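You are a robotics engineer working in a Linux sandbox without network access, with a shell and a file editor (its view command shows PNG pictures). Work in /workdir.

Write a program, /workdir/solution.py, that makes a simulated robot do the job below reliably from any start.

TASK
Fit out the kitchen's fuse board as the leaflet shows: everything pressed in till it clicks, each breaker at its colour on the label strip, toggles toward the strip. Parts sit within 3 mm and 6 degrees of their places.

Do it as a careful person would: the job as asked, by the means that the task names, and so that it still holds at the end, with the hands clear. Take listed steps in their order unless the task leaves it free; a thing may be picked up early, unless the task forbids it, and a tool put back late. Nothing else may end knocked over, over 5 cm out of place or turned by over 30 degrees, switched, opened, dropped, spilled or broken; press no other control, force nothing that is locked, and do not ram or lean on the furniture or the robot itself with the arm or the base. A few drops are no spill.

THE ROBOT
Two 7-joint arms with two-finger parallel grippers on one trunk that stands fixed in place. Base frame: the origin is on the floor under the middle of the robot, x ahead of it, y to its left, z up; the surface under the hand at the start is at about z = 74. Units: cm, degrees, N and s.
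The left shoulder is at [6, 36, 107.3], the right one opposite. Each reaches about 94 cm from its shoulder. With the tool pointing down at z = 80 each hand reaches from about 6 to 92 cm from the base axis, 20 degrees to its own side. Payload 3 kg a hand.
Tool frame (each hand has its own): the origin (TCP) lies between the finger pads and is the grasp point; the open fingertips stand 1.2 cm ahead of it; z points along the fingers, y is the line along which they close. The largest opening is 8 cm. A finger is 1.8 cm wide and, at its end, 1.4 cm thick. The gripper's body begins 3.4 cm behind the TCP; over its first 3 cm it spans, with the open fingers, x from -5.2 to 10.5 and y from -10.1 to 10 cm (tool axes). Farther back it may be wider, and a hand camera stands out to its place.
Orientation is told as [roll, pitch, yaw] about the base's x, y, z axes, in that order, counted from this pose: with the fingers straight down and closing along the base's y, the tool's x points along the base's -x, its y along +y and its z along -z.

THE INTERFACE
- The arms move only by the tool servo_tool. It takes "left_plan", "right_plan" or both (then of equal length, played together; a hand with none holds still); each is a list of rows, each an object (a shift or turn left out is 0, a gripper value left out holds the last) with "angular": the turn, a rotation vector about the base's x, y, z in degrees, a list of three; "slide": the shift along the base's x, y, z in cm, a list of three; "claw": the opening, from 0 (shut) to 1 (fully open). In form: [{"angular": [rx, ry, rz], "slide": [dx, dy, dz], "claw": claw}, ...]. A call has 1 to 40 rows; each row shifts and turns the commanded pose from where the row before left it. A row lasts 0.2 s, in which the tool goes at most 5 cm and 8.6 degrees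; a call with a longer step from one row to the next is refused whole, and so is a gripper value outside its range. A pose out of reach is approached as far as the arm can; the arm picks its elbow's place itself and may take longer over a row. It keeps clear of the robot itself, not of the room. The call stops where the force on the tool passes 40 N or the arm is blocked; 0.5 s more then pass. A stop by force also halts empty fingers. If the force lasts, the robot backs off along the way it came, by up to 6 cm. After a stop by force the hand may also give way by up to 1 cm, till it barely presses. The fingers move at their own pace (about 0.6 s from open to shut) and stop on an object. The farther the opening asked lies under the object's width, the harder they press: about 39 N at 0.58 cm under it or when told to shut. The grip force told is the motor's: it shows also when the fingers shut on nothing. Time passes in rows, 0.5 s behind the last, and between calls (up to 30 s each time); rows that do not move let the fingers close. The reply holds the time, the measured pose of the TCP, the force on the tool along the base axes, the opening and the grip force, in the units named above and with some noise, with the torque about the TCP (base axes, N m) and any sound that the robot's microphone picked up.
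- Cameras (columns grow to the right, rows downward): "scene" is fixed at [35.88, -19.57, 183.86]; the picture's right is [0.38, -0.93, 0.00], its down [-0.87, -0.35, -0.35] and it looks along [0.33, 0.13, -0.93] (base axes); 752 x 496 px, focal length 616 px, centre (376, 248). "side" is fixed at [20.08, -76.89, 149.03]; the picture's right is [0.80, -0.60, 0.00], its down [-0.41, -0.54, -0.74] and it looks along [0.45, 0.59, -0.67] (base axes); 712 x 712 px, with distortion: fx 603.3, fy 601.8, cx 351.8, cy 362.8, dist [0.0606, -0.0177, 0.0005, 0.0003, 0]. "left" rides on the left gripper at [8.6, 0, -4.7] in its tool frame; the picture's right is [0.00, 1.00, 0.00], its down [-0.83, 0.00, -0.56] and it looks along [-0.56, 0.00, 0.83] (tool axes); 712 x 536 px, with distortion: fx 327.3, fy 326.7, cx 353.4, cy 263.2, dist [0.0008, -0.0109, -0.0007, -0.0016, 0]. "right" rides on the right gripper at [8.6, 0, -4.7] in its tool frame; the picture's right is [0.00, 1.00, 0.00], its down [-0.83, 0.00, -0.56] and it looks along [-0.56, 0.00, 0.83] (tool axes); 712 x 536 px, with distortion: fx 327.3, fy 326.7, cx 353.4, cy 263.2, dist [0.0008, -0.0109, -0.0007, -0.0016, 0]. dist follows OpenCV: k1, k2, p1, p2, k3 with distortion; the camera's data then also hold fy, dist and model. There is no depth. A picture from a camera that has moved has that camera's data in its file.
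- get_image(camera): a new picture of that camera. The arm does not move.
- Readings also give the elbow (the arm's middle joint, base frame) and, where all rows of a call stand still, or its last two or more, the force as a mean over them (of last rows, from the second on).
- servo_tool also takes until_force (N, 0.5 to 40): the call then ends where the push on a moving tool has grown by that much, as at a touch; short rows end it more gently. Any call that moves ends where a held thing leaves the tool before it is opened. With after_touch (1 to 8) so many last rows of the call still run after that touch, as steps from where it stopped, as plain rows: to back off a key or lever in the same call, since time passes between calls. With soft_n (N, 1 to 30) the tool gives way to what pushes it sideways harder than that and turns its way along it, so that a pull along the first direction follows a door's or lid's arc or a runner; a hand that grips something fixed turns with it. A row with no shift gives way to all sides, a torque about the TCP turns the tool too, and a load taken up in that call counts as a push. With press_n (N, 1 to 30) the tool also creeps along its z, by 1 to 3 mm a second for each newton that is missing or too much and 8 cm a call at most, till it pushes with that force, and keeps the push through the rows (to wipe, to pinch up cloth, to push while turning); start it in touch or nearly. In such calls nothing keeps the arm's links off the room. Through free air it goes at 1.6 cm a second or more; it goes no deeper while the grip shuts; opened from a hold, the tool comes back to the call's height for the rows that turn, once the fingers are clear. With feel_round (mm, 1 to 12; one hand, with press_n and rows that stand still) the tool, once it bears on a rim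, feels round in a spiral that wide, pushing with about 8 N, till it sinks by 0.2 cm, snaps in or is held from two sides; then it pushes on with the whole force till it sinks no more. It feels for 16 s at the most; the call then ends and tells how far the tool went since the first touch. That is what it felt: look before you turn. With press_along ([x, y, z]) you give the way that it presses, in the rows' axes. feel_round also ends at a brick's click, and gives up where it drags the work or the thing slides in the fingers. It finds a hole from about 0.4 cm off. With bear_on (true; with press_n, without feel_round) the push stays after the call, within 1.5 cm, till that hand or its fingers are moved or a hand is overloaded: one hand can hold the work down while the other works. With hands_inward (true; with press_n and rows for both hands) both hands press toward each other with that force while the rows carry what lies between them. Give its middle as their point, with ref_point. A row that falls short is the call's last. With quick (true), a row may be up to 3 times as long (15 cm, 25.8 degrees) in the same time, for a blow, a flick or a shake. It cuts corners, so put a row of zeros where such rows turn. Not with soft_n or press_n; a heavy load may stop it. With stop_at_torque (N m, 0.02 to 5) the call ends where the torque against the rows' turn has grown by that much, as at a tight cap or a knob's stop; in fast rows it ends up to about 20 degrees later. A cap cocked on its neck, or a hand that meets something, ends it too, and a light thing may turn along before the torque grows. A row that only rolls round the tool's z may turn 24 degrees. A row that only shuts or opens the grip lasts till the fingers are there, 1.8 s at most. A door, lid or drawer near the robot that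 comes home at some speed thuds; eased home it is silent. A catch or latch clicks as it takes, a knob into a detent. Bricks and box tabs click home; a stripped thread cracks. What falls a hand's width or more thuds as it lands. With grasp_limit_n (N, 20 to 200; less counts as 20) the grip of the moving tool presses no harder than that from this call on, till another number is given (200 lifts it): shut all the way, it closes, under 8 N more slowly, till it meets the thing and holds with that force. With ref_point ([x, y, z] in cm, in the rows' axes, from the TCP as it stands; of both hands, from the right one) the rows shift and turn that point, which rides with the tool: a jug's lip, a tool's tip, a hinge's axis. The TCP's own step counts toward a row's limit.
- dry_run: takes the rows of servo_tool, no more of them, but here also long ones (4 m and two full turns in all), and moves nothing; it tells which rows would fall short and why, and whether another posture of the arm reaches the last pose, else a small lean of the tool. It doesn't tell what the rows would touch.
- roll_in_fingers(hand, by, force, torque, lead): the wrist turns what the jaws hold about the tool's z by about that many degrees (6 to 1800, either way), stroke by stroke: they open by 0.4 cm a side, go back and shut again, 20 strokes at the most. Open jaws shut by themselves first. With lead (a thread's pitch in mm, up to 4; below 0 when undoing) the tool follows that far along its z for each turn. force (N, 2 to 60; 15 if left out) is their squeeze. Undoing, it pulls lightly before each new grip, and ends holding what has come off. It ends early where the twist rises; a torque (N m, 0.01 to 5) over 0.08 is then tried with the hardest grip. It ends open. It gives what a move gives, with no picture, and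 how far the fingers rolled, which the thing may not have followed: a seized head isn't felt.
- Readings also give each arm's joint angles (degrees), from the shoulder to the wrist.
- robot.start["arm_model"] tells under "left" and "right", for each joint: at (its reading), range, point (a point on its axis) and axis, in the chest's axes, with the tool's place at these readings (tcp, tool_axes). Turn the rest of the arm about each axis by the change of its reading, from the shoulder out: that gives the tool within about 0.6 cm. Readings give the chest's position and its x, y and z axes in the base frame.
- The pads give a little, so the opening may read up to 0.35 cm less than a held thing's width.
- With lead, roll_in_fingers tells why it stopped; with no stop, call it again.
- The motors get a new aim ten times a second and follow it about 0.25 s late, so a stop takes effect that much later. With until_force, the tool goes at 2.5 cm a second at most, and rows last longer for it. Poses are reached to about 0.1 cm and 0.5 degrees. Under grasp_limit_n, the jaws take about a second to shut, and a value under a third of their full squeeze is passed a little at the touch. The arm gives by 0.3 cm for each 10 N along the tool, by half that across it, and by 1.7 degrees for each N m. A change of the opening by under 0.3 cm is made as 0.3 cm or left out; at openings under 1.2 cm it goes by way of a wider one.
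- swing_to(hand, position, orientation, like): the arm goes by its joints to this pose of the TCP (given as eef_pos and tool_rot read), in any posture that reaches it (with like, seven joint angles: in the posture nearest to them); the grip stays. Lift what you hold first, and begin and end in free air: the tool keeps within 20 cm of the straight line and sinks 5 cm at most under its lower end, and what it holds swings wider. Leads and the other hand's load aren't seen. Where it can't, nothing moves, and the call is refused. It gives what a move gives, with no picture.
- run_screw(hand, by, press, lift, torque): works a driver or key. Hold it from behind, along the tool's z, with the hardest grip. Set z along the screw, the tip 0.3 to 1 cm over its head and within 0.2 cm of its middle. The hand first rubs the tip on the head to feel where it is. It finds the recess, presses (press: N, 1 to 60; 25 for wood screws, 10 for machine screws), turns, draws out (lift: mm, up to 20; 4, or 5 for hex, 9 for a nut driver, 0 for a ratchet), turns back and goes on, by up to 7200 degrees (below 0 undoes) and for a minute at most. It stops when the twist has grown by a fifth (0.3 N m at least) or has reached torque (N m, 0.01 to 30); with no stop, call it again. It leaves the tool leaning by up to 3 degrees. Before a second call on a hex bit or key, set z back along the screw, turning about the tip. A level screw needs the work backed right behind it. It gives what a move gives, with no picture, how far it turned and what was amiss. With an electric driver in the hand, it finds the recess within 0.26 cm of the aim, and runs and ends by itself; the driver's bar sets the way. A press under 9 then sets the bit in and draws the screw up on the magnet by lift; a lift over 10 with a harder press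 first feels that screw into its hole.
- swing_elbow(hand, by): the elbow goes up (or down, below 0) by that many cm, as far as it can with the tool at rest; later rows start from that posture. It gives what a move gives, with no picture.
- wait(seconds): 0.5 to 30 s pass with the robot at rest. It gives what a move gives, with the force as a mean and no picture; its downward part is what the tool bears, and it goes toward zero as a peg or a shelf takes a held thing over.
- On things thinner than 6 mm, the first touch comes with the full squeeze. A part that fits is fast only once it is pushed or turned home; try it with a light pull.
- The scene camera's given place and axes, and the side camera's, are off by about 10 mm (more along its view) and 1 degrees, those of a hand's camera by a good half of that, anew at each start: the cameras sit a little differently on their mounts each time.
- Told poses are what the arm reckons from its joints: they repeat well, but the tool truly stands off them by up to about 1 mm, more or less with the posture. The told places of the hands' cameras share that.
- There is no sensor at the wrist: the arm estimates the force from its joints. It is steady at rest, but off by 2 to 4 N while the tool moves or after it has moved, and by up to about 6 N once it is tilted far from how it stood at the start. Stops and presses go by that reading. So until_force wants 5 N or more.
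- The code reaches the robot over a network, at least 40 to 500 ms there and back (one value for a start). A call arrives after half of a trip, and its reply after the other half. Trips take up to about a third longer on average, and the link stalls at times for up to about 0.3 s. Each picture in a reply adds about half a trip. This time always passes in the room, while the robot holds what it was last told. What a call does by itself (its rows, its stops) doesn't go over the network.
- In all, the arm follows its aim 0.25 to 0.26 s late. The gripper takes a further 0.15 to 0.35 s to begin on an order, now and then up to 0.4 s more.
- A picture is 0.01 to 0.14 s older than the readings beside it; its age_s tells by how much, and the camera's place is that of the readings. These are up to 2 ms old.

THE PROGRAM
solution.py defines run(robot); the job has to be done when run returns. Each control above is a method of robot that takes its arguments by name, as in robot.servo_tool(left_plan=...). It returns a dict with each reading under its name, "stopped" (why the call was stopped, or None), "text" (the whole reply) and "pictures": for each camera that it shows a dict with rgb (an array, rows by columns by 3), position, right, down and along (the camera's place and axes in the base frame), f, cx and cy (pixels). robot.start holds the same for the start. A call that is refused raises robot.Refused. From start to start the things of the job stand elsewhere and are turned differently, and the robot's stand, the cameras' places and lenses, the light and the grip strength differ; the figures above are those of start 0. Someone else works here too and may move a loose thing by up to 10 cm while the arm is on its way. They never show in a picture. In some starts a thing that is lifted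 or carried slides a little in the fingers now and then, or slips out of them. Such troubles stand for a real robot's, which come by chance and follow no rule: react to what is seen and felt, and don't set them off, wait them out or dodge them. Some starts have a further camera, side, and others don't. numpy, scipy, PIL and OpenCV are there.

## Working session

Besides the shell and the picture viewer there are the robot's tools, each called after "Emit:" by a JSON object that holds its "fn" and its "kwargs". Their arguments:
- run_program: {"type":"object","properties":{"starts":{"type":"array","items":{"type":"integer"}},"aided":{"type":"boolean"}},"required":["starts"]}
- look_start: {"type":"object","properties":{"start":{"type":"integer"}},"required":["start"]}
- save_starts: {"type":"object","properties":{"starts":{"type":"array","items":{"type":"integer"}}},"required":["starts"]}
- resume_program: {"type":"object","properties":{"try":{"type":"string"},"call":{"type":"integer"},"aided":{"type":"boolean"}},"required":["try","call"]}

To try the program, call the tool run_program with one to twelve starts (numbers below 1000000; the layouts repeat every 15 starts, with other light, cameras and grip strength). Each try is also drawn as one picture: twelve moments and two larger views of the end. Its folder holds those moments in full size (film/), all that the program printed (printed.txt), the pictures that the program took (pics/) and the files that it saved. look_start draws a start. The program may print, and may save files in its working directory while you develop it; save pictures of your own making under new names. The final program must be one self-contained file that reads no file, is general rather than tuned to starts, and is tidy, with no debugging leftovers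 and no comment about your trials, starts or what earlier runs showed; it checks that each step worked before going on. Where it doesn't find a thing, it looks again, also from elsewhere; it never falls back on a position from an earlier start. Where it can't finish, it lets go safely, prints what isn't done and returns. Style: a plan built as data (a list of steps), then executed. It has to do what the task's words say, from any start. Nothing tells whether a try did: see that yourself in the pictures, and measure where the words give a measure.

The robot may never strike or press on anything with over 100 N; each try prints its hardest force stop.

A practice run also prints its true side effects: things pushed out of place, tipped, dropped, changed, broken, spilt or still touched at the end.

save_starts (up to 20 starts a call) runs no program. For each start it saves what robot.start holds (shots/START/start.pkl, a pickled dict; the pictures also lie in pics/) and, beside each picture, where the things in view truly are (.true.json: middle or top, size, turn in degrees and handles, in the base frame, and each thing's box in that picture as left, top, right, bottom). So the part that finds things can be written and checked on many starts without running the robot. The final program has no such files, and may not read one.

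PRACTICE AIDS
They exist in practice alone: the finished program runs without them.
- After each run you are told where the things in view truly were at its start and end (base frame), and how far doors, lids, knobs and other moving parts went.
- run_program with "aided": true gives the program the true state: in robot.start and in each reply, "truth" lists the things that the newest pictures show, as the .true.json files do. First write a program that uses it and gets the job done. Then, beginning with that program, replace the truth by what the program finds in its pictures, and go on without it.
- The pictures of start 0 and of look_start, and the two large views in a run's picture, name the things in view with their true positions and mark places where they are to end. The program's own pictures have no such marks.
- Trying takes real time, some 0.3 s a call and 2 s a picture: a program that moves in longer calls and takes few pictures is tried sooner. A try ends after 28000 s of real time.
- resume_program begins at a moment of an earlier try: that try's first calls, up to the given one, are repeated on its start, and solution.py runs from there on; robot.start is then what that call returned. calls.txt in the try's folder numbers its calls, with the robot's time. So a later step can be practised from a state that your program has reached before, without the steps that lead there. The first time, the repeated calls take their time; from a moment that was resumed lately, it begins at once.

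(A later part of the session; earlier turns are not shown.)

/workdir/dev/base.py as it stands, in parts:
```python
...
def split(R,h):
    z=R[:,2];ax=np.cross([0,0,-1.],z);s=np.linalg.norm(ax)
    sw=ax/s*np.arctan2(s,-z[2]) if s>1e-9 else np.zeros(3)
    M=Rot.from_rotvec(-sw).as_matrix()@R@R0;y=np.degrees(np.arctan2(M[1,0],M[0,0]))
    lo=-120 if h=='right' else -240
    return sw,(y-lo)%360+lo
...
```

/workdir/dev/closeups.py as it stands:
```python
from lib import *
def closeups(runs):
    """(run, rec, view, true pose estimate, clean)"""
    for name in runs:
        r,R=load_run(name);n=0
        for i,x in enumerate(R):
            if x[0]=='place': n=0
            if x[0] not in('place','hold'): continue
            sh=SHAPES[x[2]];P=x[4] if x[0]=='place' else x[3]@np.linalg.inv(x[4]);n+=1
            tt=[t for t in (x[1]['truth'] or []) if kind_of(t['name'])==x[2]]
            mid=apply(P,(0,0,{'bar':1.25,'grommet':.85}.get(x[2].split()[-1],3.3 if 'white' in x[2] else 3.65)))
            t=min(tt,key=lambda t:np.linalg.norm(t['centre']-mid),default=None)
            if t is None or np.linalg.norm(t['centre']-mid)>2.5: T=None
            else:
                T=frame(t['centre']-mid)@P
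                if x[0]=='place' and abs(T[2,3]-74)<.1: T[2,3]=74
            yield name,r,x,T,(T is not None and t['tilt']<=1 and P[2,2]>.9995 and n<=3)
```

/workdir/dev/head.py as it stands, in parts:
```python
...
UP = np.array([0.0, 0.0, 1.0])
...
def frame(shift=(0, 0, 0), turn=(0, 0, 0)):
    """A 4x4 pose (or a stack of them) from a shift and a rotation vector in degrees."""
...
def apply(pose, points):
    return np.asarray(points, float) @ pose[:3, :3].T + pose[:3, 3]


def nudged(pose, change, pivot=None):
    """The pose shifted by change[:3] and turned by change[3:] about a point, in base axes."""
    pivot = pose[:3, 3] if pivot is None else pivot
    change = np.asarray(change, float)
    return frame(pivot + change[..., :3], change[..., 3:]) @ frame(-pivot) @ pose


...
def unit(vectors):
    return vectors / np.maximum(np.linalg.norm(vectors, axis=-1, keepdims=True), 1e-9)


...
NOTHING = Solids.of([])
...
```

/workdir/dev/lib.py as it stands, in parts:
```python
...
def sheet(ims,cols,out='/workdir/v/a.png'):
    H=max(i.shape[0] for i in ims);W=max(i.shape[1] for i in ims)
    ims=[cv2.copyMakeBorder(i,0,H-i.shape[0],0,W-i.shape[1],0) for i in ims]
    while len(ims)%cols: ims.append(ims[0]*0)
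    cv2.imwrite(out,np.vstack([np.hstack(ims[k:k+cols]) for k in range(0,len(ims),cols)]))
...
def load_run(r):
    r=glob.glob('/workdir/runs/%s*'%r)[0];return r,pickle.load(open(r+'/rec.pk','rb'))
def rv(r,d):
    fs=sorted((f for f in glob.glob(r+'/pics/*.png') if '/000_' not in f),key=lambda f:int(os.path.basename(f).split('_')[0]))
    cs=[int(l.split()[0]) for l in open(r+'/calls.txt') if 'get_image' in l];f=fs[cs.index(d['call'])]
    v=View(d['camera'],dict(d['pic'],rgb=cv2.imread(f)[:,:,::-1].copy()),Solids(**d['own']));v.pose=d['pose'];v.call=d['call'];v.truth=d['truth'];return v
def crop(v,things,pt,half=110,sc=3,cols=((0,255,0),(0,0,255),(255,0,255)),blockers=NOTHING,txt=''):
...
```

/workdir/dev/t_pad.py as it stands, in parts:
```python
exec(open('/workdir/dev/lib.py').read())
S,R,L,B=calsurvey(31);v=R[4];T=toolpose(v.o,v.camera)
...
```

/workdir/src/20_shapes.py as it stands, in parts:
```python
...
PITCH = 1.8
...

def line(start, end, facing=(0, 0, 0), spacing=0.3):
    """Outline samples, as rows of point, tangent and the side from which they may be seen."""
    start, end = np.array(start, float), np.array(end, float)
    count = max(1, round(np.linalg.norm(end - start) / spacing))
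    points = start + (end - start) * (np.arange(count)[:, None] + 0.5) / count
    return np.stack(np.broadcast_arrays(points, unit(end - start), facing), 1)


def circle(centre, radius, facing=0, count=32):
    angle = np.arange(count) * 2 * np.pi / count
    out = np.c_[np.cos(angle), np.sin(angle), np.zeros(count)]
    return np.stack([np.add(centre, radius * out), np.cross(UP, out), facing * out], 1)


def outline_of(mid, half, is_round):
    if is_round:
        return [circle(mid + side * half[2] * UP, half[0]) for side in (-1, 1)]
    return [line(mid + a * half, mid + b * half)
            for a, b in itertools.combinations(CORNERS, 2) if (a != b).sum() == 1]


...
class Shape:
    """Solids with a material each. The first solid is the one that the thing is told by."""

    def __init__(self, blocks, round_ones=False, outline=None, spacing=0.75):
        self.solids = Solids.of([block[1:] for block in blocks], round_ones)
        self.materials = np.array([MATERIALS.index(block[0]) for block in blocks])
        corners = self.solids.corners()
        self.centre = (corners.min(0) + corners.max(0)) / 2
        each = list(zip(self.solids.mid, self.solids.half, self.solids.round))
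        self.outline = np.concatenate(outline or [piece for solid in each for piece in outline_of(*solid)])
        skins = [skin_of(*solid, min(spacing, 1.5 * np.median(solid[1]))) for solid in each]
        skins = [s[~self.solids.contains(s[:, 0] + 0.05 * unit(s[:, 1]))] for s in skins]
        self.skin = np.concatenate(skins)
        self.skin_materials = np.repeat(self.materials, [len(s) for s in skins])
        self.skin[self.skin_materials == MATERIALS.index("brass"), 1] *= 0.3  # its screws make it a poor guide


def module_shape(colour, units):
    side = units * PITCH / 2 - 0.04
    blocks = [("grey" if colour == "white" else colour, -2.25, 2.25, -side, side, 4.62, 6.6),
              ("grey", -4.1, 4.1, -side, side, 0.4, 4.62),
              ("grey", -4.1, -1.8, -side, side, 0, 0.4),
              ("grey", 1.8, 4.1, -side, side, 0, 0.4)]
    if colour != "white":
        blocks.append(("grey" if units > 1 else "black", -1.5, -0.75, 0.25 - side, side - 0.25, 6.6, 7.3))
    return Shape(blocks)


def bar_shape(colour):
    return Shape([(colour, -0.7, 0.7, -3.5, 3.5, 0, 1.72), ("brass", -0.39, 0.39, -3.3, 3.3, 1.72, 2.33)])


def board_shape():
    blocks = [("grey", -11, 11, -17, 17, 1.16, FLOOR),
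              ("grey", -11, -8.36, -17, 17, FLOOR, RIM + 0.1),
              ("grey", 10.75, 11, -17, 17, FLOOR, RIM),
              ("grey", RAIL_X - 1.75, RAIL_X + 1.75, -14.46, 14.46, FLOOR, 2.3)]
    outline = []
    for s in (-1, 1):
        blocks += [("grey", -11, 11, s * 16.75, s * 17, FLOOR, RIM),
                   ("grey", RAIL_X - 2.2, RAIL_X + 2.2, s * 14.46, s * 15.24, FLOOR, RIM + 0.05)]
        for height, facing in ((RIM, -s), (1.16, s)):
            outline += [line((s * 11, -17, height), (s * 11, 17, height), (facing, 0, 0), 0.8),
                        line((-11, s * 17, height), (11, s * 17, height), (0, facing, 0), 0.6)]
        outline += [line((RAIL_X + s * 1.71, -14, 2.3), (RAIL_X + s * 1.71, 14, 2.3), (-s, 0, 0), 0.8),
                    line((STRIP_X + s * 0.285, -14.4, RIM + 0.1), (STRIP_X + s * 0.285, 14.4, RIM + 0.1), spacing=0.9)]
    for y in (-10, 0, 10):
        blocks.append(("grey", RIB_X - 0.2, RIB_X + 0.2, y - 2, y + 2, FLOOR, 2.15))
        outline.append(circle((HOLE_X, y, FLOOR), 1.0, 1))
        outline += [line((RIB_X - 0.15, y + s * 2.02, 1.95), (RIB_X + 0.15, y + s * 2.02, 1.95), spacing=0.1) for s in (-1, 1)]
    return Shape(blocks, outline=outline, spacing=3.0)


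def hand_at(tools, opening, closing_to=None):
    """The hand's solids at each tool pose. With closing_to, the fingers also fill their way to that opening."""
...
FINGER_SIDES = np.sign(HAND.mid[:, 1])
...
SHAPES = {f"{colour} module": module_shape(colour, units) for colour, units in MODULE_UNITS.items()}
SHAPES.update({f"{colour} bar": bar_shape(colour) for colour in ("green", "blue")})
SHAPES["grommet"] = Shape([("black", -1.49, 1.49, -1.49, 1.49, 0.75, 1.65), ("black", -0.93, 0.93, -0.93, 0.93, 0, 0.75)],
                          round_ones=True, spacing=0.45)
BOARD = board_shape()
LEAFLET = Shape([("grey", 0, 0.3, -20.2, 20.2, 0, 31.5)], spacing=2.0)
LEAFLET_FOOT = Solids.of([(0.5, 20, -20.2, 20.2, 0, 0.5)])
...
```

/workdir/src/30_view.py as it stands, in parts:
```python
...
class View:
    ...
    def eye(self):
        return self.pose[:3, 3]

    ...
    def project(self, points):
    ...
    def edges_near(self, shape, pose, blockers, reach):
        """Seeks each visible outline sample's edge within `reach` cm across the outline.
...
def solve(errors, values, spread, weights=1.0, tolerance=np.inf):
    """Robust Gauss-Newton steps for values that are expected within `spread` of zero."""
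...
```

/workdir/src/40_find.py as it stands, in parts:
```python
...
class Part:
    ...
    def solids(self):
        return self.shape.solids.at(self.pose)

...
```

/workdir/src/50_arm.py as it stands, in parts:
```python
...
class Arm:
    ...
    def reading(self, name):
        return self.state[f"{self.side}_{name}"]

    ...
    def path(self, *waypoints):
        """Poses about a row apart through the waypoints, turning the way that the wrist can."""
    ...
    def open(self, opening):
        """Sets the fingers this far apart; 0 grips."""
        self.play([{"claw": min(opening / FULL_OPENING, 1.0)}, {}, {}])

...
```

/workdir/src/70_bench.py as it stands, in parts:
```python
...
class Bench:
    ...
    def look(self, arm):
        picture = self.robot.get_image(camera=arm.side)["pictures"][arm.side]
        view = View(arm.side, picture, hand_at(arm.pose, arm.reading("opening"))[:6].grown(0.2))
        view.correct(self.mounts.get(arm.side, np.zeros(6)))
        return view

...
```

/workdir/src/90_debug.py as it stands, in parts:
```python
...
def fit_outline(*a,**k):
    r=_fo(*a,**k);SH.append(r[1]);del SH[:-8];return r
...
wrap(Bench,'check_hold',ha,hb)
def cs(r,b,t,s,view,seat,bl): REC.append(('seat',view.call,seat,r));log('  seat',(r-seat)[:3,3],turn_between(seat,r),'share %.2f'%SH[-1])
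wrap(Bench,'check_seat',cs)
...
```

View /workdir/v/a.png

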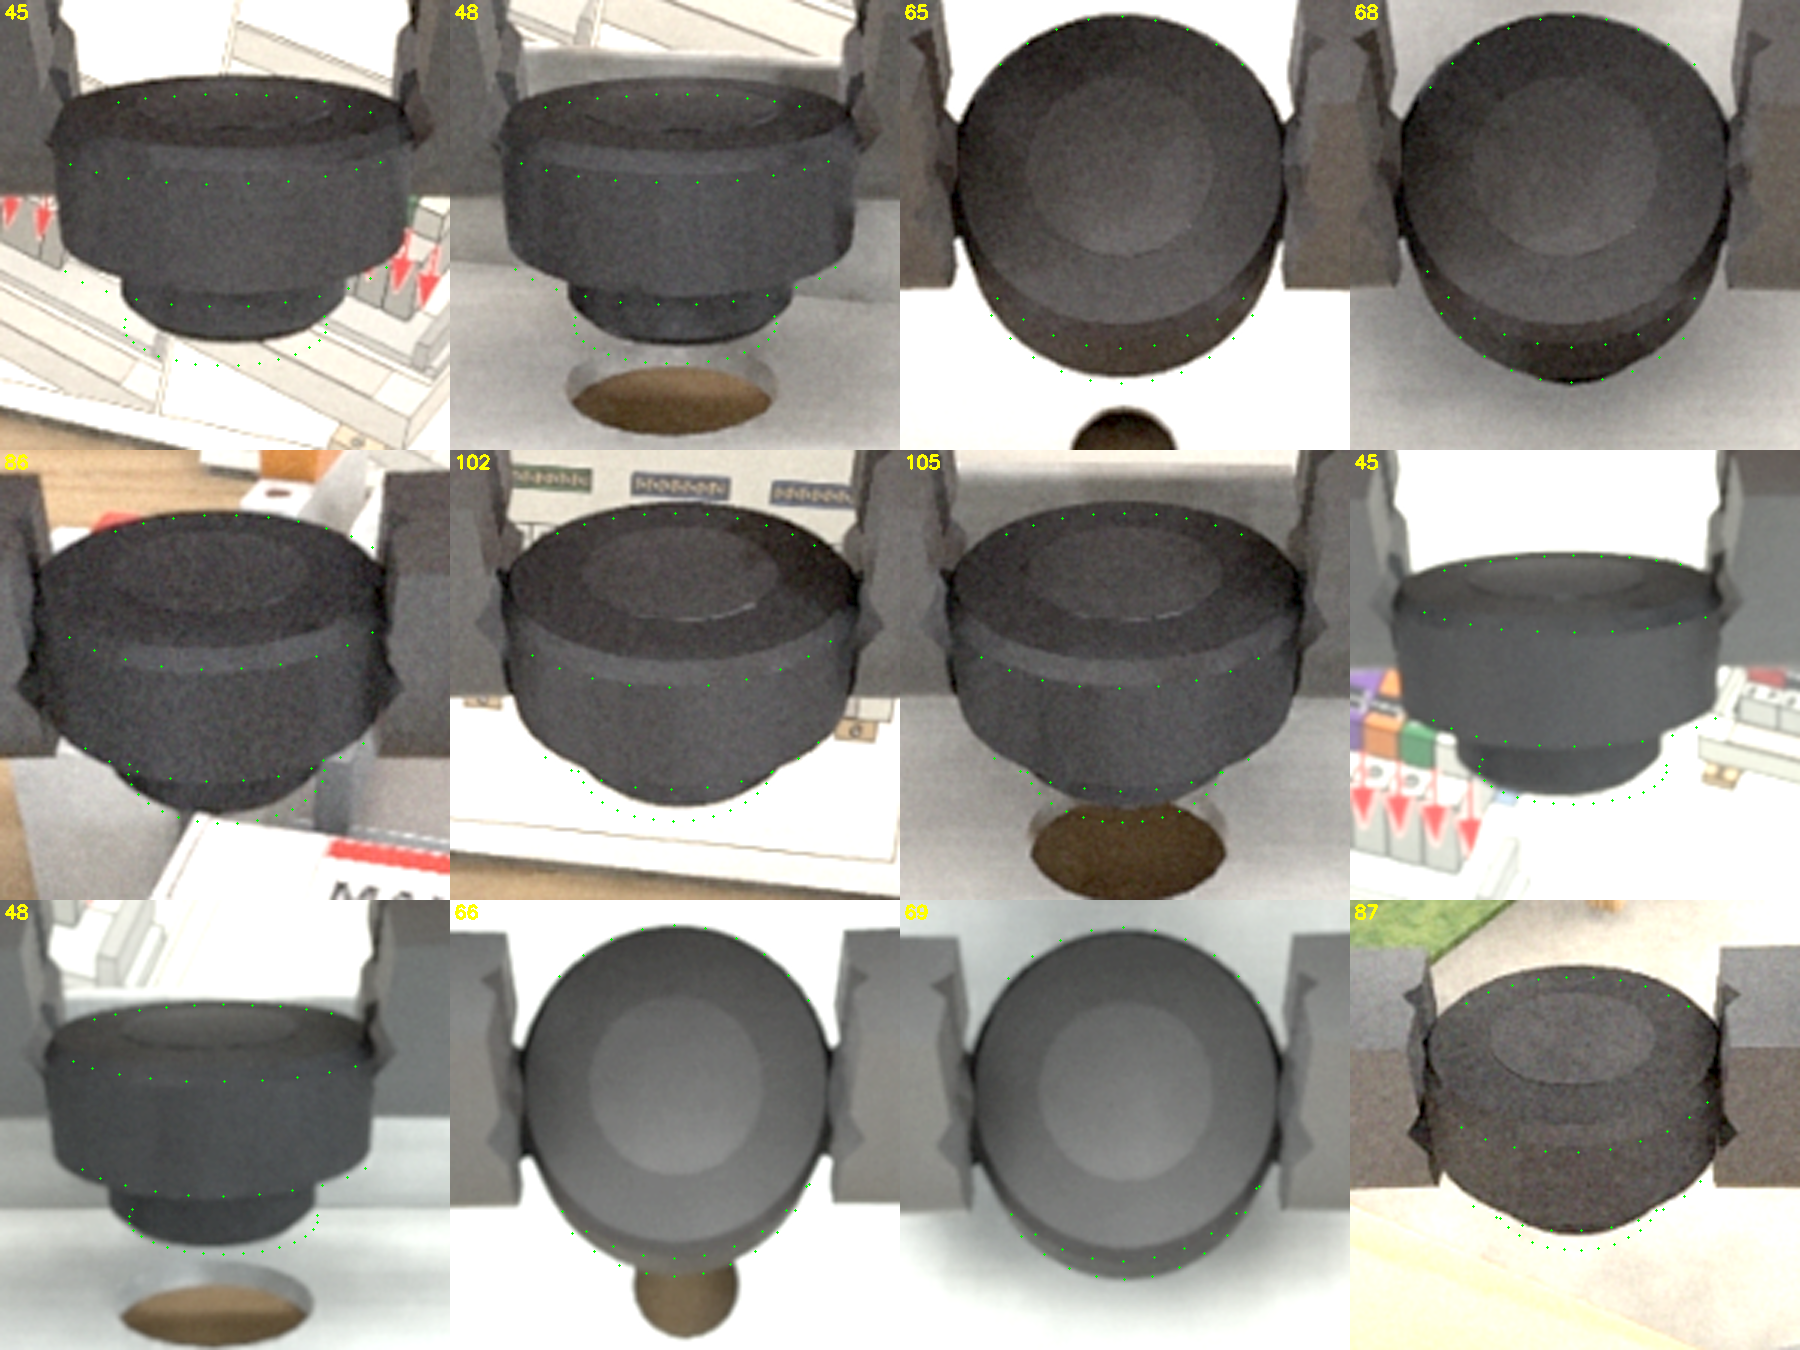

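```bash
cd /workdir; python3 - <<'E'
def sub(f,a,b):
    s=open(f).read();assert s.count(a)==1,(f,a,s.count(a));open(f,'w').write(s.replace(a,b))
f='src/20_shapes.py'
sub(f,'''def line(start, end, facing=(0, 0, 0), spacing=0.3):
    """Outline samples, as rows of point, tangent and the side from which they may be seen."""
    start, end = np.array(start, float), np.array(end, float)
    count = max(1, round(np.linalg.norm(end - start) / spacing))
''','''def line(start, end, facing=(0, 0, 0), count=None):
    """Outline samples, as rows of point, tangent and the side from which they may be seen."""
    start, end = np.array(start, float), np.array(end, float)
    count = count or round(np.clip(np.linalg.norm(end - start) / 0.2, 2, 10))
''')
sub(f,'''def outline_of(mid, half, is_round):
    if is_round:
        return [circle(mid + side * half[2] * UP, half[0]) for side in (-1, 1)]
    return [line(mid + a * half, mid + b * half)
''','''def edges_of(mid, half):
    return [line(mid + a * half, mid + b * half)
''')
sub(f,'''    def __init__(self, blocks, round_ones=False, outline=None, spacing=0.75):''','''    def __init__(self, blocks, outline=None, marks=(), round_ones=False, spacing=0.75):''')
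sub(f,'''        self.outline = np.concatenate(outline or [piece for solid in each for piece in outline_of(*solid)])
''','''        self.outline = np.concatenate([*(outline or [e for mid, half, _ in each for e in edges_of(mid, half)]), *marks])
''')
sub(f,'''    return Shape([(colour, -0.7, 0.7, -3.5, 3.5, 0, 1.72), ("brass", -0.39, 0.39, -3.3, 3.3, 1.72, 2.33)])
''','''    seams = [line((s * 0.7, -3.5, 0.7), (s * 0.7, 3.5, 0.7)) for s in (-1, 1)]
    screws = [circle((0, 0.92 * i, 2.5), 0.24, count=8) for i in range(-3, 4)]
    return Shape([(colour, -0.7, 0.7, -3.5, 3.5, 0, 1.72), ("brass", -0.39, 0.39, -3.3, 3.3, 1.72, 2.33)], marks=screws)


def grommet_shape():
    outline = [circle(1.65 * UP, 1.45, -1, 48), circle(0.8 * UP, 1.48, 1, 48), circle(0.1 * UP, 0.9, 1), circle(1.7 * UP, 0.8, count=16)]
    return Shape([("black", -1.49, 1.49, -1.49, 1.49, 0.8, 1.65), ("black", -0.9, 0.9, -0.9, 0.9, 0, 0.8)],
                 outline, round_ones=True, spacing=0.45)
''')
sub(f,'''SHAPES["grommet"] = Shape([("black", -1.49, 1.49, -1.49, 1.49, 0.75, 1.65), ("black", -0.93, 0.93, -0.93, 0.93, 0, 0.75)],
                          round_ones=True, spacing=0.45)
''','''SHAPES["grommet"] = grommet_shape()
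''')
sub(f,'(facing, 0, 0), 0.8)','(facing, 0, 0), 42)')
sub(f,'(0, facing, 0), 0.6)','(0, facing, 0), 37)')
sub(f,'(-s, 0, 0), 0.8)','(-s, 0, 0), 35)')
sub(f,'spacing=0.9)]','count=32)]')
sub(f,'spacing=0.1) for','count=3) for')
sub(f,'outline=outline, spacing=3.0','outline, spacing=3.0')
sub(f,'''LEAFLET = Shape([("grey", 0, 0.3, -20.2, 20.2, 0, 31.5)], spacing=2.0)''','''LEAFLET = Shape([("grey", 0, 0.3, -20.2, 20.2, 0, 31.5)], spacing=2.0)''')
E
cd dev; cat > t_fit.py <<'E'
from closeups import *
runs=[os.path.basename(f) for a in sys.argv[2:] for f in glob.glob('/workdir/runs/%s*'%a)]
want=sys.argv[1]
data=[]
for name,r,x,T,clean in closeups(runs):
    if clean and want in x[2]: data.append([rv(r,x[1]),x[2],T,np.zeros(6),x[0]])
print(len(data))
def groups(k):
    l=SHAPES[k].outline[:,0];t=SHAPES[k].outline[:,1];G={}
    if k=='grommet':
        r=np.hypot(l[:,0],l[:,1])
        for z in np.unique(l[:,2].round(2)):
            m=(abs(l[:,2]-z)<.006)[:,None];G['r%.2f'%r[m[:,0]][0]]=m*l*(1,1,0)/r[:,None];G['z%.2f'%z]=m*UP
        return G
    scr=(l[:,2]>2.45)&('bar' in k)
    if 'bar' in k:
        c=np.round(l[:,1]/.92);G['pitch']=scr[:,None]*np.outer(c,(0,1,0));G['sz']=scr[:,None]*UP;G['sr']=scr[:,None]*np.cross(t,UP)
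    for ax in range(3):
        on=(abs(t[:,ax])<.01)&~scr;c=l[:,ax].round(2)
        sym=ax==1 or (ax==0)
        for val in np.unique(abs(c[on]) if sym else c[on]):
            m=on&((abs(c) if sym else c)==val);nm='xyz'[ax]+'%.2f'%val
            if ax==1 and 'module' in k: nm='y-%.2f'%(SHAPES[k].solids.half[0,1]-val)
            G[nm]=(m*(np.sign(c) if sym else 1))[:,None]*np.eye(3)[ax]
    return G
GG={k:groups(k) for k in set(d[1] for d in data)};names=sorted(set(n for g in GG.values() for n in g));D=np.zeros(len(names))
base={k:SHAPES[k].outline.copy() for k in GG};F={k:np.array([GG[k].get(n,0*base[k][:,0]) for n in names]) for k in GG}
sp=np.array([.07,.07,.07,.7,.7,.7])
for reach in (.2,.15,.12,.1,.1,.1):
    H=np.eye(len(D))/.15**2;g=-D/.15**2;keep=[];sh=[]
    for k in GG: SHAPES[k].outline[:,0]=base[k][:,0]+np.einsum('n,nij->ij',D,F[k])
    for d in data:
        v,k,T,val,_=d;S=SHAPES[k];P=nudged(T,val,apply(T,S.centre));pts,px,n,st=v.edges_near(S,P,NOTHING,reach)
        idx=np.argmin(np.linalg.norm(pts[:,None]-apply(P,S.outline[:,0])[None],axis=2),1)
        e=((px-v.project(pts))*n).sum(1);J=np.stack([((v.project(pts+.01*a)-v.project(pts))*n).sum(1)/.01 for a in np.eye(3)],1)
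        A=np.c_[J,np.cross(pts-apply(T,S.centre),J)*np.pi/180];B=np.einsum('nij,ij->in',F[k][:,idx]@P[:3,:3].T,J)
        sc=v.focal[0]/np.linalg.norm(pts-v.eye,axis=1);tol=np.maximum(.5,reach*sc/4);w=np.clip(st/.04,0,1)**2/(2*tol)**2/(1+(e/tol)**2)
        Ai=np.linalg.inv(A.T*w@A+np.diag(sp**-2));ga=A.T*w@e-val/sp**2;C=A.T*w@B
        H+=B.T*w@B-C.T@Ai@C;g+=B.T*w@e-C.T@Ai@ga;keep.append((Ai,ga,C));sh.append(np.mean((abs(e)<np.maximum(1,.06*sc))&(st>.01)))
    dD=np.linalg.solve(H,g);D+=dD
    for d,(Ai,ga,C) in zip(data,keep): d[3]=d[3]+Ai@(ga-C@dD)
    print(reach,'share %.2f'%np.mean(sh))
print({n:round(float(x),2) for n,x in zip(names,D)})
for w in ('place','hold'):
    V=np.array([np.r_[d[3][:3]@np.c_[unit((d[0].eye-d[2][:3,3])*(1,1,0)),np.cross(UP,unit((d[0].eye-d[2][:3,3])*(1,1,0))),UP],d[3][3:]] for d in data if d[4]==w]);print(w,'toward cam/side/up mean',V.mean(0),'sd',V.std(0))
E
python3 t_fit.py bar 012 015; python3 t_fit.py grommet 012 015; python3 t_fit.py module 015
```

```text
62
0.2 share 0.40
0.15 share 0.60
0.12 share 0.69
0.1 share 0.73
0.1 share 0.74
0.1 share 0.74
{'pitch': -0.01, 'sr': -0.02, 'sz': 0.05, 'x0.39': -0.02, 'x0.70': -0.0, 'y3.30': -0.0, 'y3.50': -0.02, 'z0.00': 0.06, 'z1.72': 0.08, 'z2.33': 0.03}
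place toward cam/side/up mean [-0.02  -0.025  0.031  0.114 -0.271 -0.011] sd [0.036 0.046 0.035 0.276 0.722 0.146]
hold toward cam/side/up mean [-0.016 -0.008 -0.028  0.121  0.044 -0.042] sd [0.033 0.033 0.024 0.293 0.198 0.25 ]
42
0.2 share 0.54
0.15 share 0.88
0.12 share 0.94
0.1 share 0.95
0.1 share 0.95
0.1 share 0.94
{'r0.80': -0.01, 'r0.90': 0.05, 'r1.45': 0.03, 'r1.48': -0.01, 'z0.10': 0.04, 'z0.80': -0.04, 'z1.65': 0.06, 'z1.70': 0.14}
place toward cam/side/up mean [ 0.008 -0.017  0.    -0.015  0.066  0.   ] sd [0.05  0.047 0.021 0.117 0.1   0.   ]
hold toward cam/side/up mean [ 0.005 -0.017  0.001  0.006 -0.238  0.   ] sd [0.024 0.051 0.042 0.112 0.221 0.001]
62
0.2 share 0.42
0.15 share 0.69
0.12 share 0.78
0.1 share 0.83
0.1 share 0.84
0.1 share 0.86
{'x0.75': -0.01, 'x1.50': -0.02, 'x1.80': -0.01, 'x2.25': -0.03, 'x4.10': -0.03, 'y-0.00': -0.01, 'y-0.25': -0.01, 'z0.00': 0.19, 'z0.40': 0.08, 'z4.62': 0.06, 'z6.60': 0.05, 'z7.30': 0.03}
place toward cam/side/up mean [ 0.001 -0.006 -0.004 -0.292  0.114 -0.01 ] sd [0.032 0.062 0.024 0.455 0.186 0.284]
hold toward cam/side/up mean [-0.    -0.008  0.004 -0.322  0.037 -0.094] sd [0.039 0.058 0.04  0.366 0.175 0.315]
```

```bash
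cd /workdir; python3 - <<'E'
def sub(f,a,b):
    s=open(f).read();assert s.count(a)==1,(f,a,s.count(a));open(f,'w').write(s.replace(a,b))
f='src/20_shapes.py'
s=open(f).read();i=s.index('def module_shape');j=s.index('def board_shape')
s=s[:i]+'''def module_shape(colour, units):
    side = units * PITCH / 2 - 0.05
    blocks = [("grey" if colour == "white" else colour, -2.23, 2.23, -side, side, 4.62, 6.6),
              ("grey", -4.07, 4.07, -side, side, 0.42, 4.62),
              ("grey", -4.07, -1.8, -side, side, 0, 0.42),
              ("grey", 1.8, 4.07, -side, side, 0, 0.42)]
    if colour != "white":
        blocks.append(("grey" if units > 1 else "black", -1.48, -0.74, 0.25 - side, side - 0.25, 6.6, 7.27))
    shape = Shape(blocks)
    shape.outline[:, 0, 2] = shape.outline[:, 0, 2].clip(0.13)  # its feet are rounded
    return shape


def bar_shape(colour):
    screws = [circle((0, 0.91 * i, 2.49), 0.22, count=8) for i in range(-3, 4)]
    return Shape([(colour, -0.7, 0.7, -3.48, 3.48, 0, 1.74), ("brass", -0.37, 0.37, -3.3, 3.3, 1.74, 2.3)], marks=screws)


def grommet_shape():
    outline = [circle(1.65 * UP, 1.48, -1, 48), circle(0.7 * UP, 1.47, 1, 48), circle(0.08 * UP, 0.95, 1),
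               circle(1.76 * UP, 0.79, count=16)]
    return Shape([("black", -1.48, 1.48, -1.48, 1.48, 0.7, 1.65), ("black", -0.95, 0.95, -0.95, 0.95, 0, 0.7)],
                 outline, round_ones=True, spacing=0.45)


'''+s[j:]
s=s.replace('''    return Shape(blocks, outline, spacing=3.0)
''','''    shape = Shape(blocks, outline, spacing=3.0)
    shape.outline[:, 0, 2] -= 0.06  # its edges are rounded
    return shape
''')
open(f,'w').write(s)
sub('dev/lib.py',"v.pose=d['pose'];","v.pose=d['pose']@frame(np.array((0,-.56,.83))*.06*(os.path.basename(r)<'016'));")
E
cd dev; python3 t_fit.py bar 012 015 | tail -4; python3 t_fit.py grommet 012 015 | tail -4
cat > t_hold.py <<'E'
from closeups import *
runs=[os.path.basename(f) for a in sys.argv[1:] for f in glob.glob('/workdir/runs/%s*'%a)]
out={}
for name,r,x,T,clean in closeups(runs):
    if x[0]!='hold' or not clean: continue
    v=rv(r,x[1]);tool=x[3];sh=SHAPES[x[2]];start=np.linalg.inv(x[4])
    true=np.linalg.inv(tool)@T
    if np.linalg.norm(true[:3,3]-start[:3,3])>.35: start=true
    t=time.time();val,share=fit_outline(sh,[v],lambda a:tool@nudged(start,a,np.zeros(3)),(.25,.05,.25,.7,4,.7),(.35,.25,.15,.1,.1))
    H=nudged(start,val,np.zeros(3));k=x[2].split()[-1]+('' if 'bar' not in x[2] else '7' if abs(start[1,1])>.7 else '1')
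    P=tool@H;d=apply(P,sh.centre)-apply(T,sh.centre);ax=unit(tool[:3,0]*(1,1,0));ay=np.cross(UP,ax)
    d0=apply(tool@start,sh.centre)-apply(T,sh.centre)
    out.setdefault(k,[]).append((d@ax,d@ay,d[2],val[4],share,d0@ax,d0@ay,d0[2],time.time()-t))
for k,a in out.items():
    a=np.array(a);print(k,len(a),'\n mean',a.mean(0),'\n sd  ',a.std(0),'\n max ',abs(a).max(0),'minshare',a[:,4].min())
E
python3 t_hold.py 012 015
```

```text
0.1 share 0.74
{'pitch': -0.0, 'sr': 0.01, 'sz': 0.03, 'x0.37': 0.0, 'x0.70': -0.0, 'y3.30': -0.0, 'y3.48': -0.0, 'z0.00': 0.02, 'z1.74': 0.02, 'z2.30': 0.02}
place toward cam/side/up mean [-0.018 -0.028  0.032  0.13  -0.199 -0.046] sd [0.034 0.046 0.04  0.253 0.673 0.144]
hold toward cam/side/up mean [-0.013 -0.013 -0.029 -0.058  0.024 -0.074] sd [0.032 0.026 0.021 0.261 0.25  0.297]
0.1 share 0.94
{'r0.79': -0.0, 'r0.95': 0.0, 'r1.47': 0.01, 'r1.48': 0.0, 'z0.08': 0.0, 'z0.70': 0.01, 'z1.65': 0.0, 'z1.76': 0.02}
place toward cam/side/up mean [ 0.01  -0.017 -0.002 -0.017  0.066 -0.   ] sd [0.061 0.048 0.019 0.111 0.094 0.   ]
hold toward cam/side/up mean [ 0.014 -0.017  0.001  0.005 -0.22   0.   ] sd [0.022 0.051 0.045 0.108 0.22  0.001]
grommet 26 
 mean [ 0.012 -0.017  0.005 -0.382  0.919  0.001  0.004 -0.014  0.012] 
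 sd   [0.064 0.055 0.059 1.502 0.073 0.045 0.058 0.048 0.   ] 
 max  [0.12  0.141 0.169 5.192 1.    0.081 0.118 0.104 0.013] minshare 0.6666666666666666
bar7 19 
 mean [-0.006  0.006  0.101  3.862  0.732 -0.118  0.008  0.029  0.014] 
 sd   [0.191 0.05  0.172 1.618 0.077 0.058 0.044 0.059 0.   ] 
 max  [0.421 0.125 0.372 6.997 0.856 0.239 0.084 0.21  0.014] minshare 0.5420560747663551
bar1 13 
 mean [ 0.084 -0.022  0.126  1.349  0.814 -0.017  0.005  0.056  0.015] 
 sd   [0.093 0.041 0.112 0.802 0.036 0.113 0.051 0.06  0.001] 
 max  [0.217 0.066 0.286 2.714 0.861 0.239 0.121 0.166 0.017] minshare 0.7283950617283951
module 41 
 mean [-0.021 -0.008  0.008  0.271  0.886 -0.083 -0.004 -0.012  0.017] 
 sd   [0.053 0.061 0.052 0.517 0.048 0.038 0.032 0.045 0.001] 
 max  [0.126 0.122 0.104 1.262 0.958 0.155 0.07  0.102 0.02 ] minshare 0.7449664429530202
```

```bash
cd /workdir/dev; cat > t_a.py <<'E'
from closeups import *
ims=[];n=0
for name,r,x,T,clean in closeups(['012','015_start31','015_start34','015_start36']):
    if 'bar' in x[2] and clean and x[0]=='hold':
        n+=1
        if n not in (1,3,5,13,21,27): continue
        v=rv(r,x[1]);sh=SHAPES[x[2]];tool=x[3];start=np.linalg.inv(tool)@T
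        val,share=fit_outline(sh,[v],lambda a:tool@nudged(start,a,np.zeros(3)),(.25,.05,.25,.7,4,.7),(.35,.25,.15,.1,.1));print(val,share)
        ims.append(crop(v,[(sh,T),(sh,tool@nudged(start,val,np.zeros(3)))],apply(T,(0,0,1.1)),half=165,sc=2.7)[200:750])
sheet(ims,2)
E
python3 t_a.py
```

```text
[ 0.29  -0.005 -0.252 -0.002  2.692  0.026] 0.7169811320754716
[-0.201 -0.003  0.104 -0.233  5.096  0.187] 0.696969696969697
[-0.406  0.007  0.207  0.201  0.773 -0.119] 0.7452830188679245
[-0.253 -0.014  0.13  -0.105  2.544  0.061] 0.7475728155339806
[-0.401 -0.007  0.21   0.078  1.899 -0.041] 0.6509433962264151
[-0.046 -0.026  0.065 -0.167  1.09   0.661] 0.828125
```

View /workdir/v/a.png

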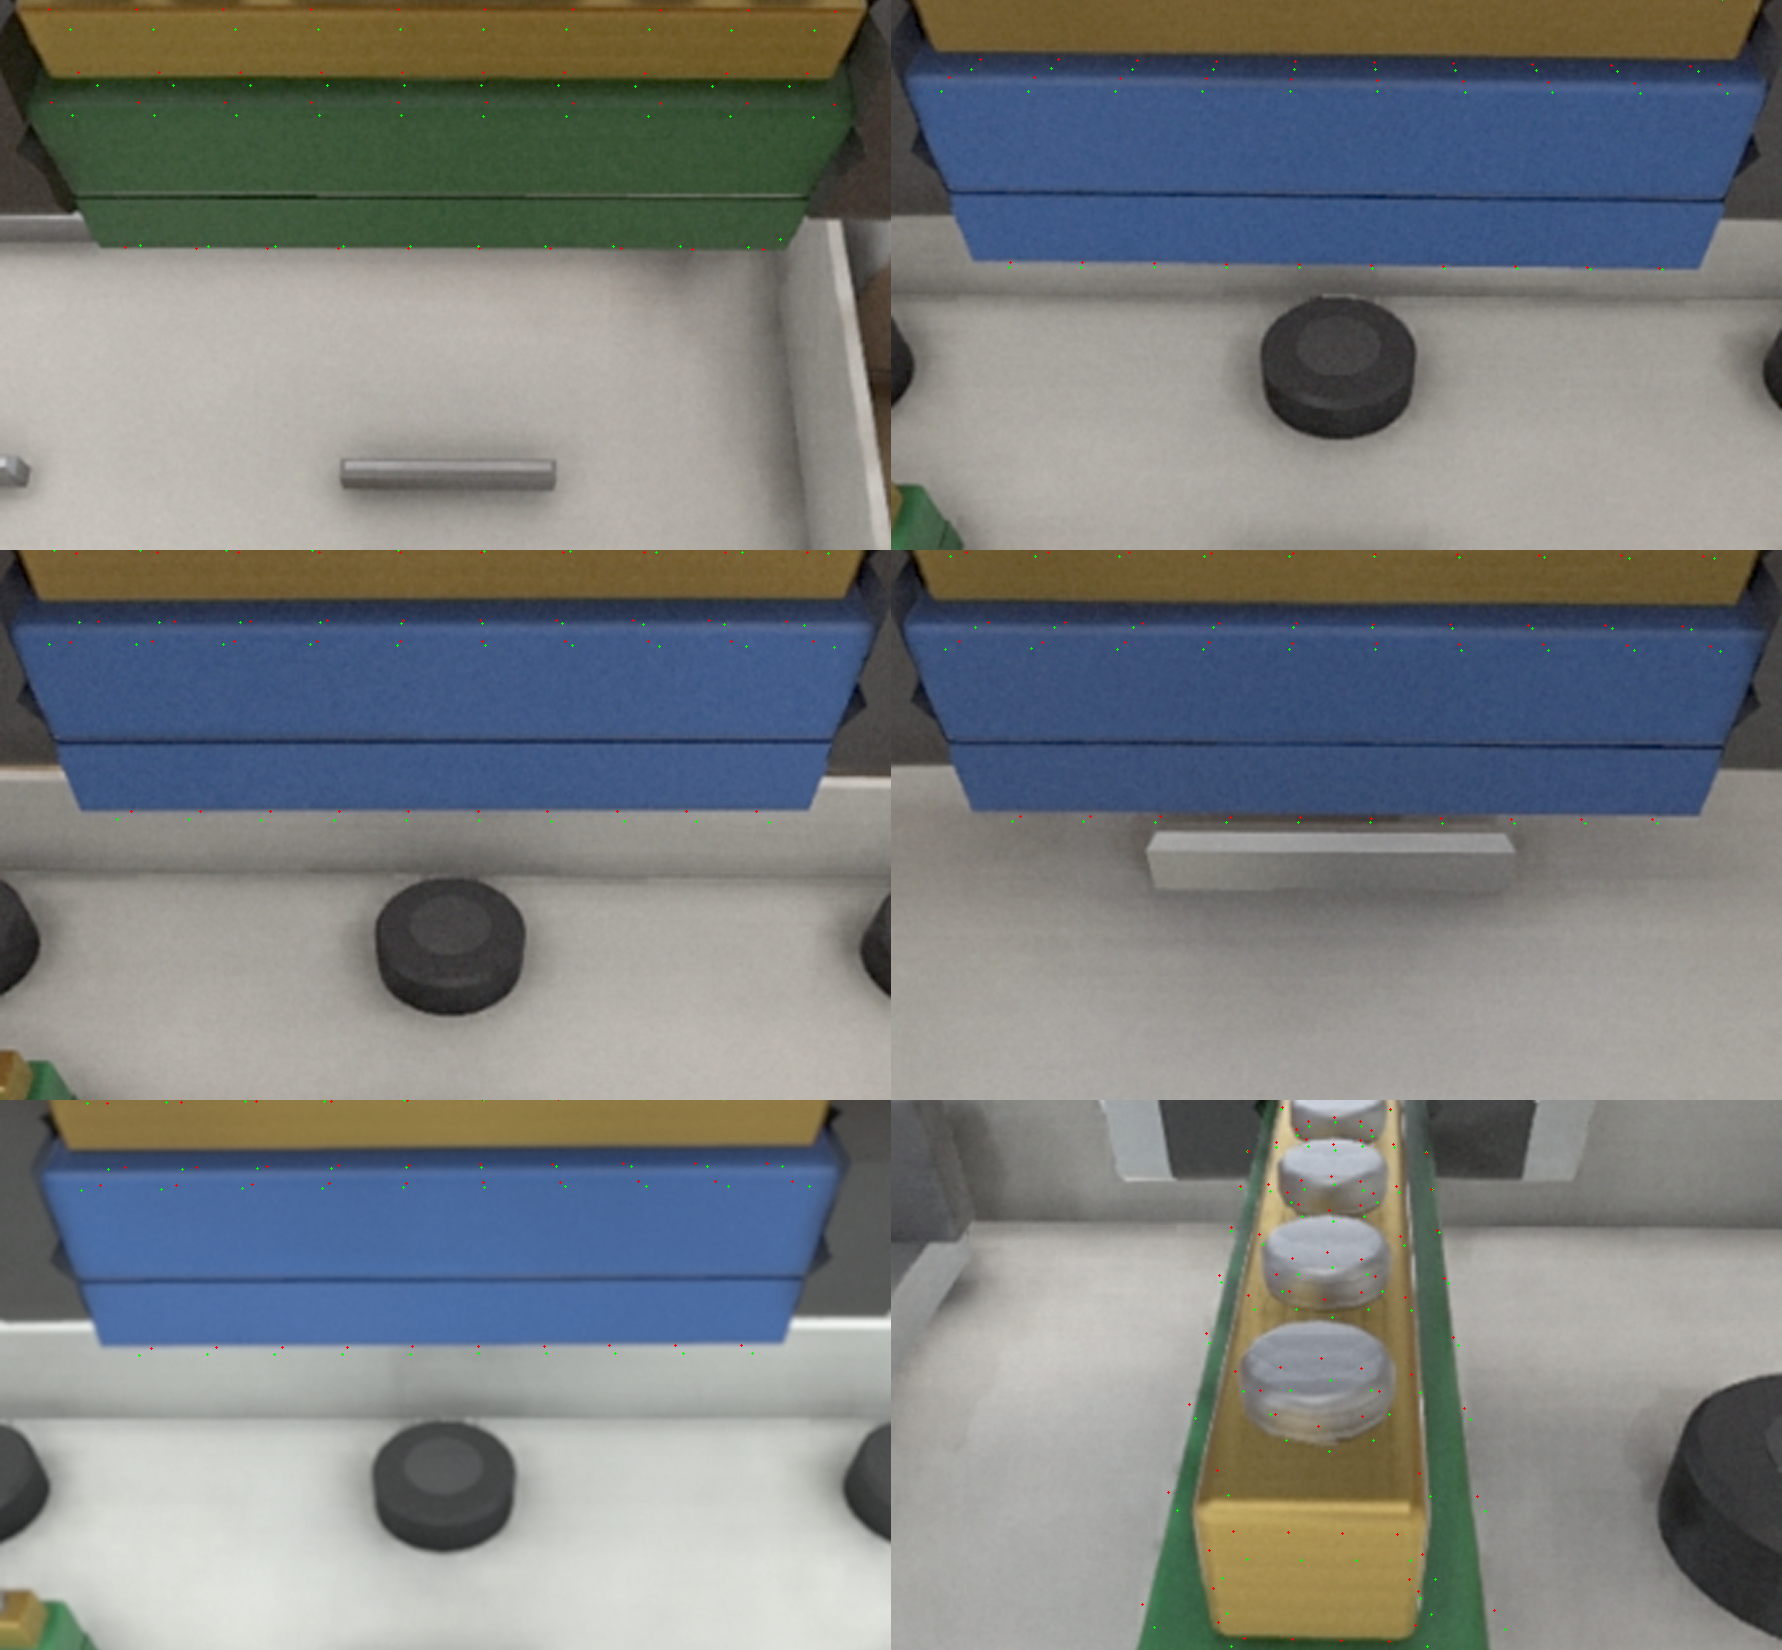

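```bash
cd /workdir; python3 - <<'E'
def sub(f,a,b):
    s=open(f).read();assert s.count(a)==1,(f,a,s.count(a));open(f,'w').write(s.replace(a,b))
sub('src/20_shapes.py','''    screws = [circle((0, 0.91 * i, 2.49), 0.22, count=8) for i in range(-3, 4)]
    return Shape([(colour, -0.7, 0.7, -3.48, 3.48, 0, 1.74), ("brass", -0.37, 0.37, -3.3, 3.3, 1.74, 2.3)], marks=screws)''','''    screws = [circle((0, 0.90 * i, 2.7), 0.24, count=8) for i in range(-3, 4)]
    return Shape([(colour, -0.7, 0.7, -3.48, 3.48, 0, 1.9), ("brass", -0.39, 0.39, -3.27, 3.27, 1.9, 2.48)], marks=screws)''')
sub('src/70_bench.py','hand_at(arm.pose, arm.reading("opening"))[:6]','hand_at(arm.pose, arm.reading("opening") + 0.6)[:6]')
sub('dev/lib.py',"v.call=d['call'];","v.call=d['call'];v.own.mid=v.own.mid+(os.path.basename(r)<'016')*.3*v.own.axes[:,:,1]*FINGER_SIDES[:len(v.own),None];")
sub('dev/t_fit.py','/.92','/.9');sub('dev/t_fit.py','>2.45','>2.6')
E
cd dev; python3 t_fit.py bar 012 015 | tail -9;  python3 t_hold.py 012 015
```

```text
0.2 share 0.59
0.15 share 0.82
0.12 share 0.89
0.1 share 0.91
0.1 share 0.91
0.1 share 0.92
{'pitch': -0.0, 'sr': 0.0, 'sz': 0.03, 'x0.39': -0.02, 'x0.70': -0.01, 'y3.27': -0.01, 'y3.48': -0.02, 'z0.00': 0.02, 'z1.90': -0.03, 'z2.48': 0.03}
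place toward cam/side/up mean [ 0.021 -0.024 -0.007  0.081 -0.415 -0.007] sd [0.036 0.046 0.026 0.203 0.355 0.143]
hold toward cam/side/up mean [-0.005 -0.013  0.007 -0.058 -0.083 -0.07 ] sd [0.046 0.047 0.027 0.183 0.225 0.299]
grommet 26 
 mean [ 0.004 -0.017  0.001 -0.518  0.917  0.001  0.004 -0.014  0.013] 
 sd   [0.05  0.055 0.056 1.454 0.074 0.045 0.058 0.048 0.   ] 
 max  [0.106 0.139 0.173 5.057 1.    0.081 0.118 0.104 0.014] minshare 0.6282051282051282
bar7 19 
 mean [-0.04  -0.004  0.035 -0.032  0.838 -0.118  0.008  0.029  0.015] 
 sd   [0.052 0.052 0.029 1.053 0.049 0.058 0.044 0.059 0.001] 
 max  [0.111 0.094 0.084 2.236 0.935 0.239 0.084 0.21  0.018] minshare 0.7619047619047619
bar1 13 
 mean [ 0.008 -0.025  0.057 -0.186  0.886 -0.017  0.005  0.056  0.016] 
 sd   [0.041 0.044 0.081 0.473 0.085 0.113 0.051 0.06  0.001] 
 max  [0.078 0.077 0.236 1.386 0.955 0.239 0.121 0.166 0.017] minshare 0.6797385620915033
module 41 
 mean [-0.042 -0.017 -0.014  0.516  0.902 -0.083 -0.004 -0.012  0.018] 
 sd   [0.049 0.064 0.047 0.515 0.033 0.038 0.032 0.045 0.001] 
 max  [0.127 0.13  0.104 1.297 0.956 0.155 0.07  0.102 0.02 ] minshare 0.7857142857142857
```

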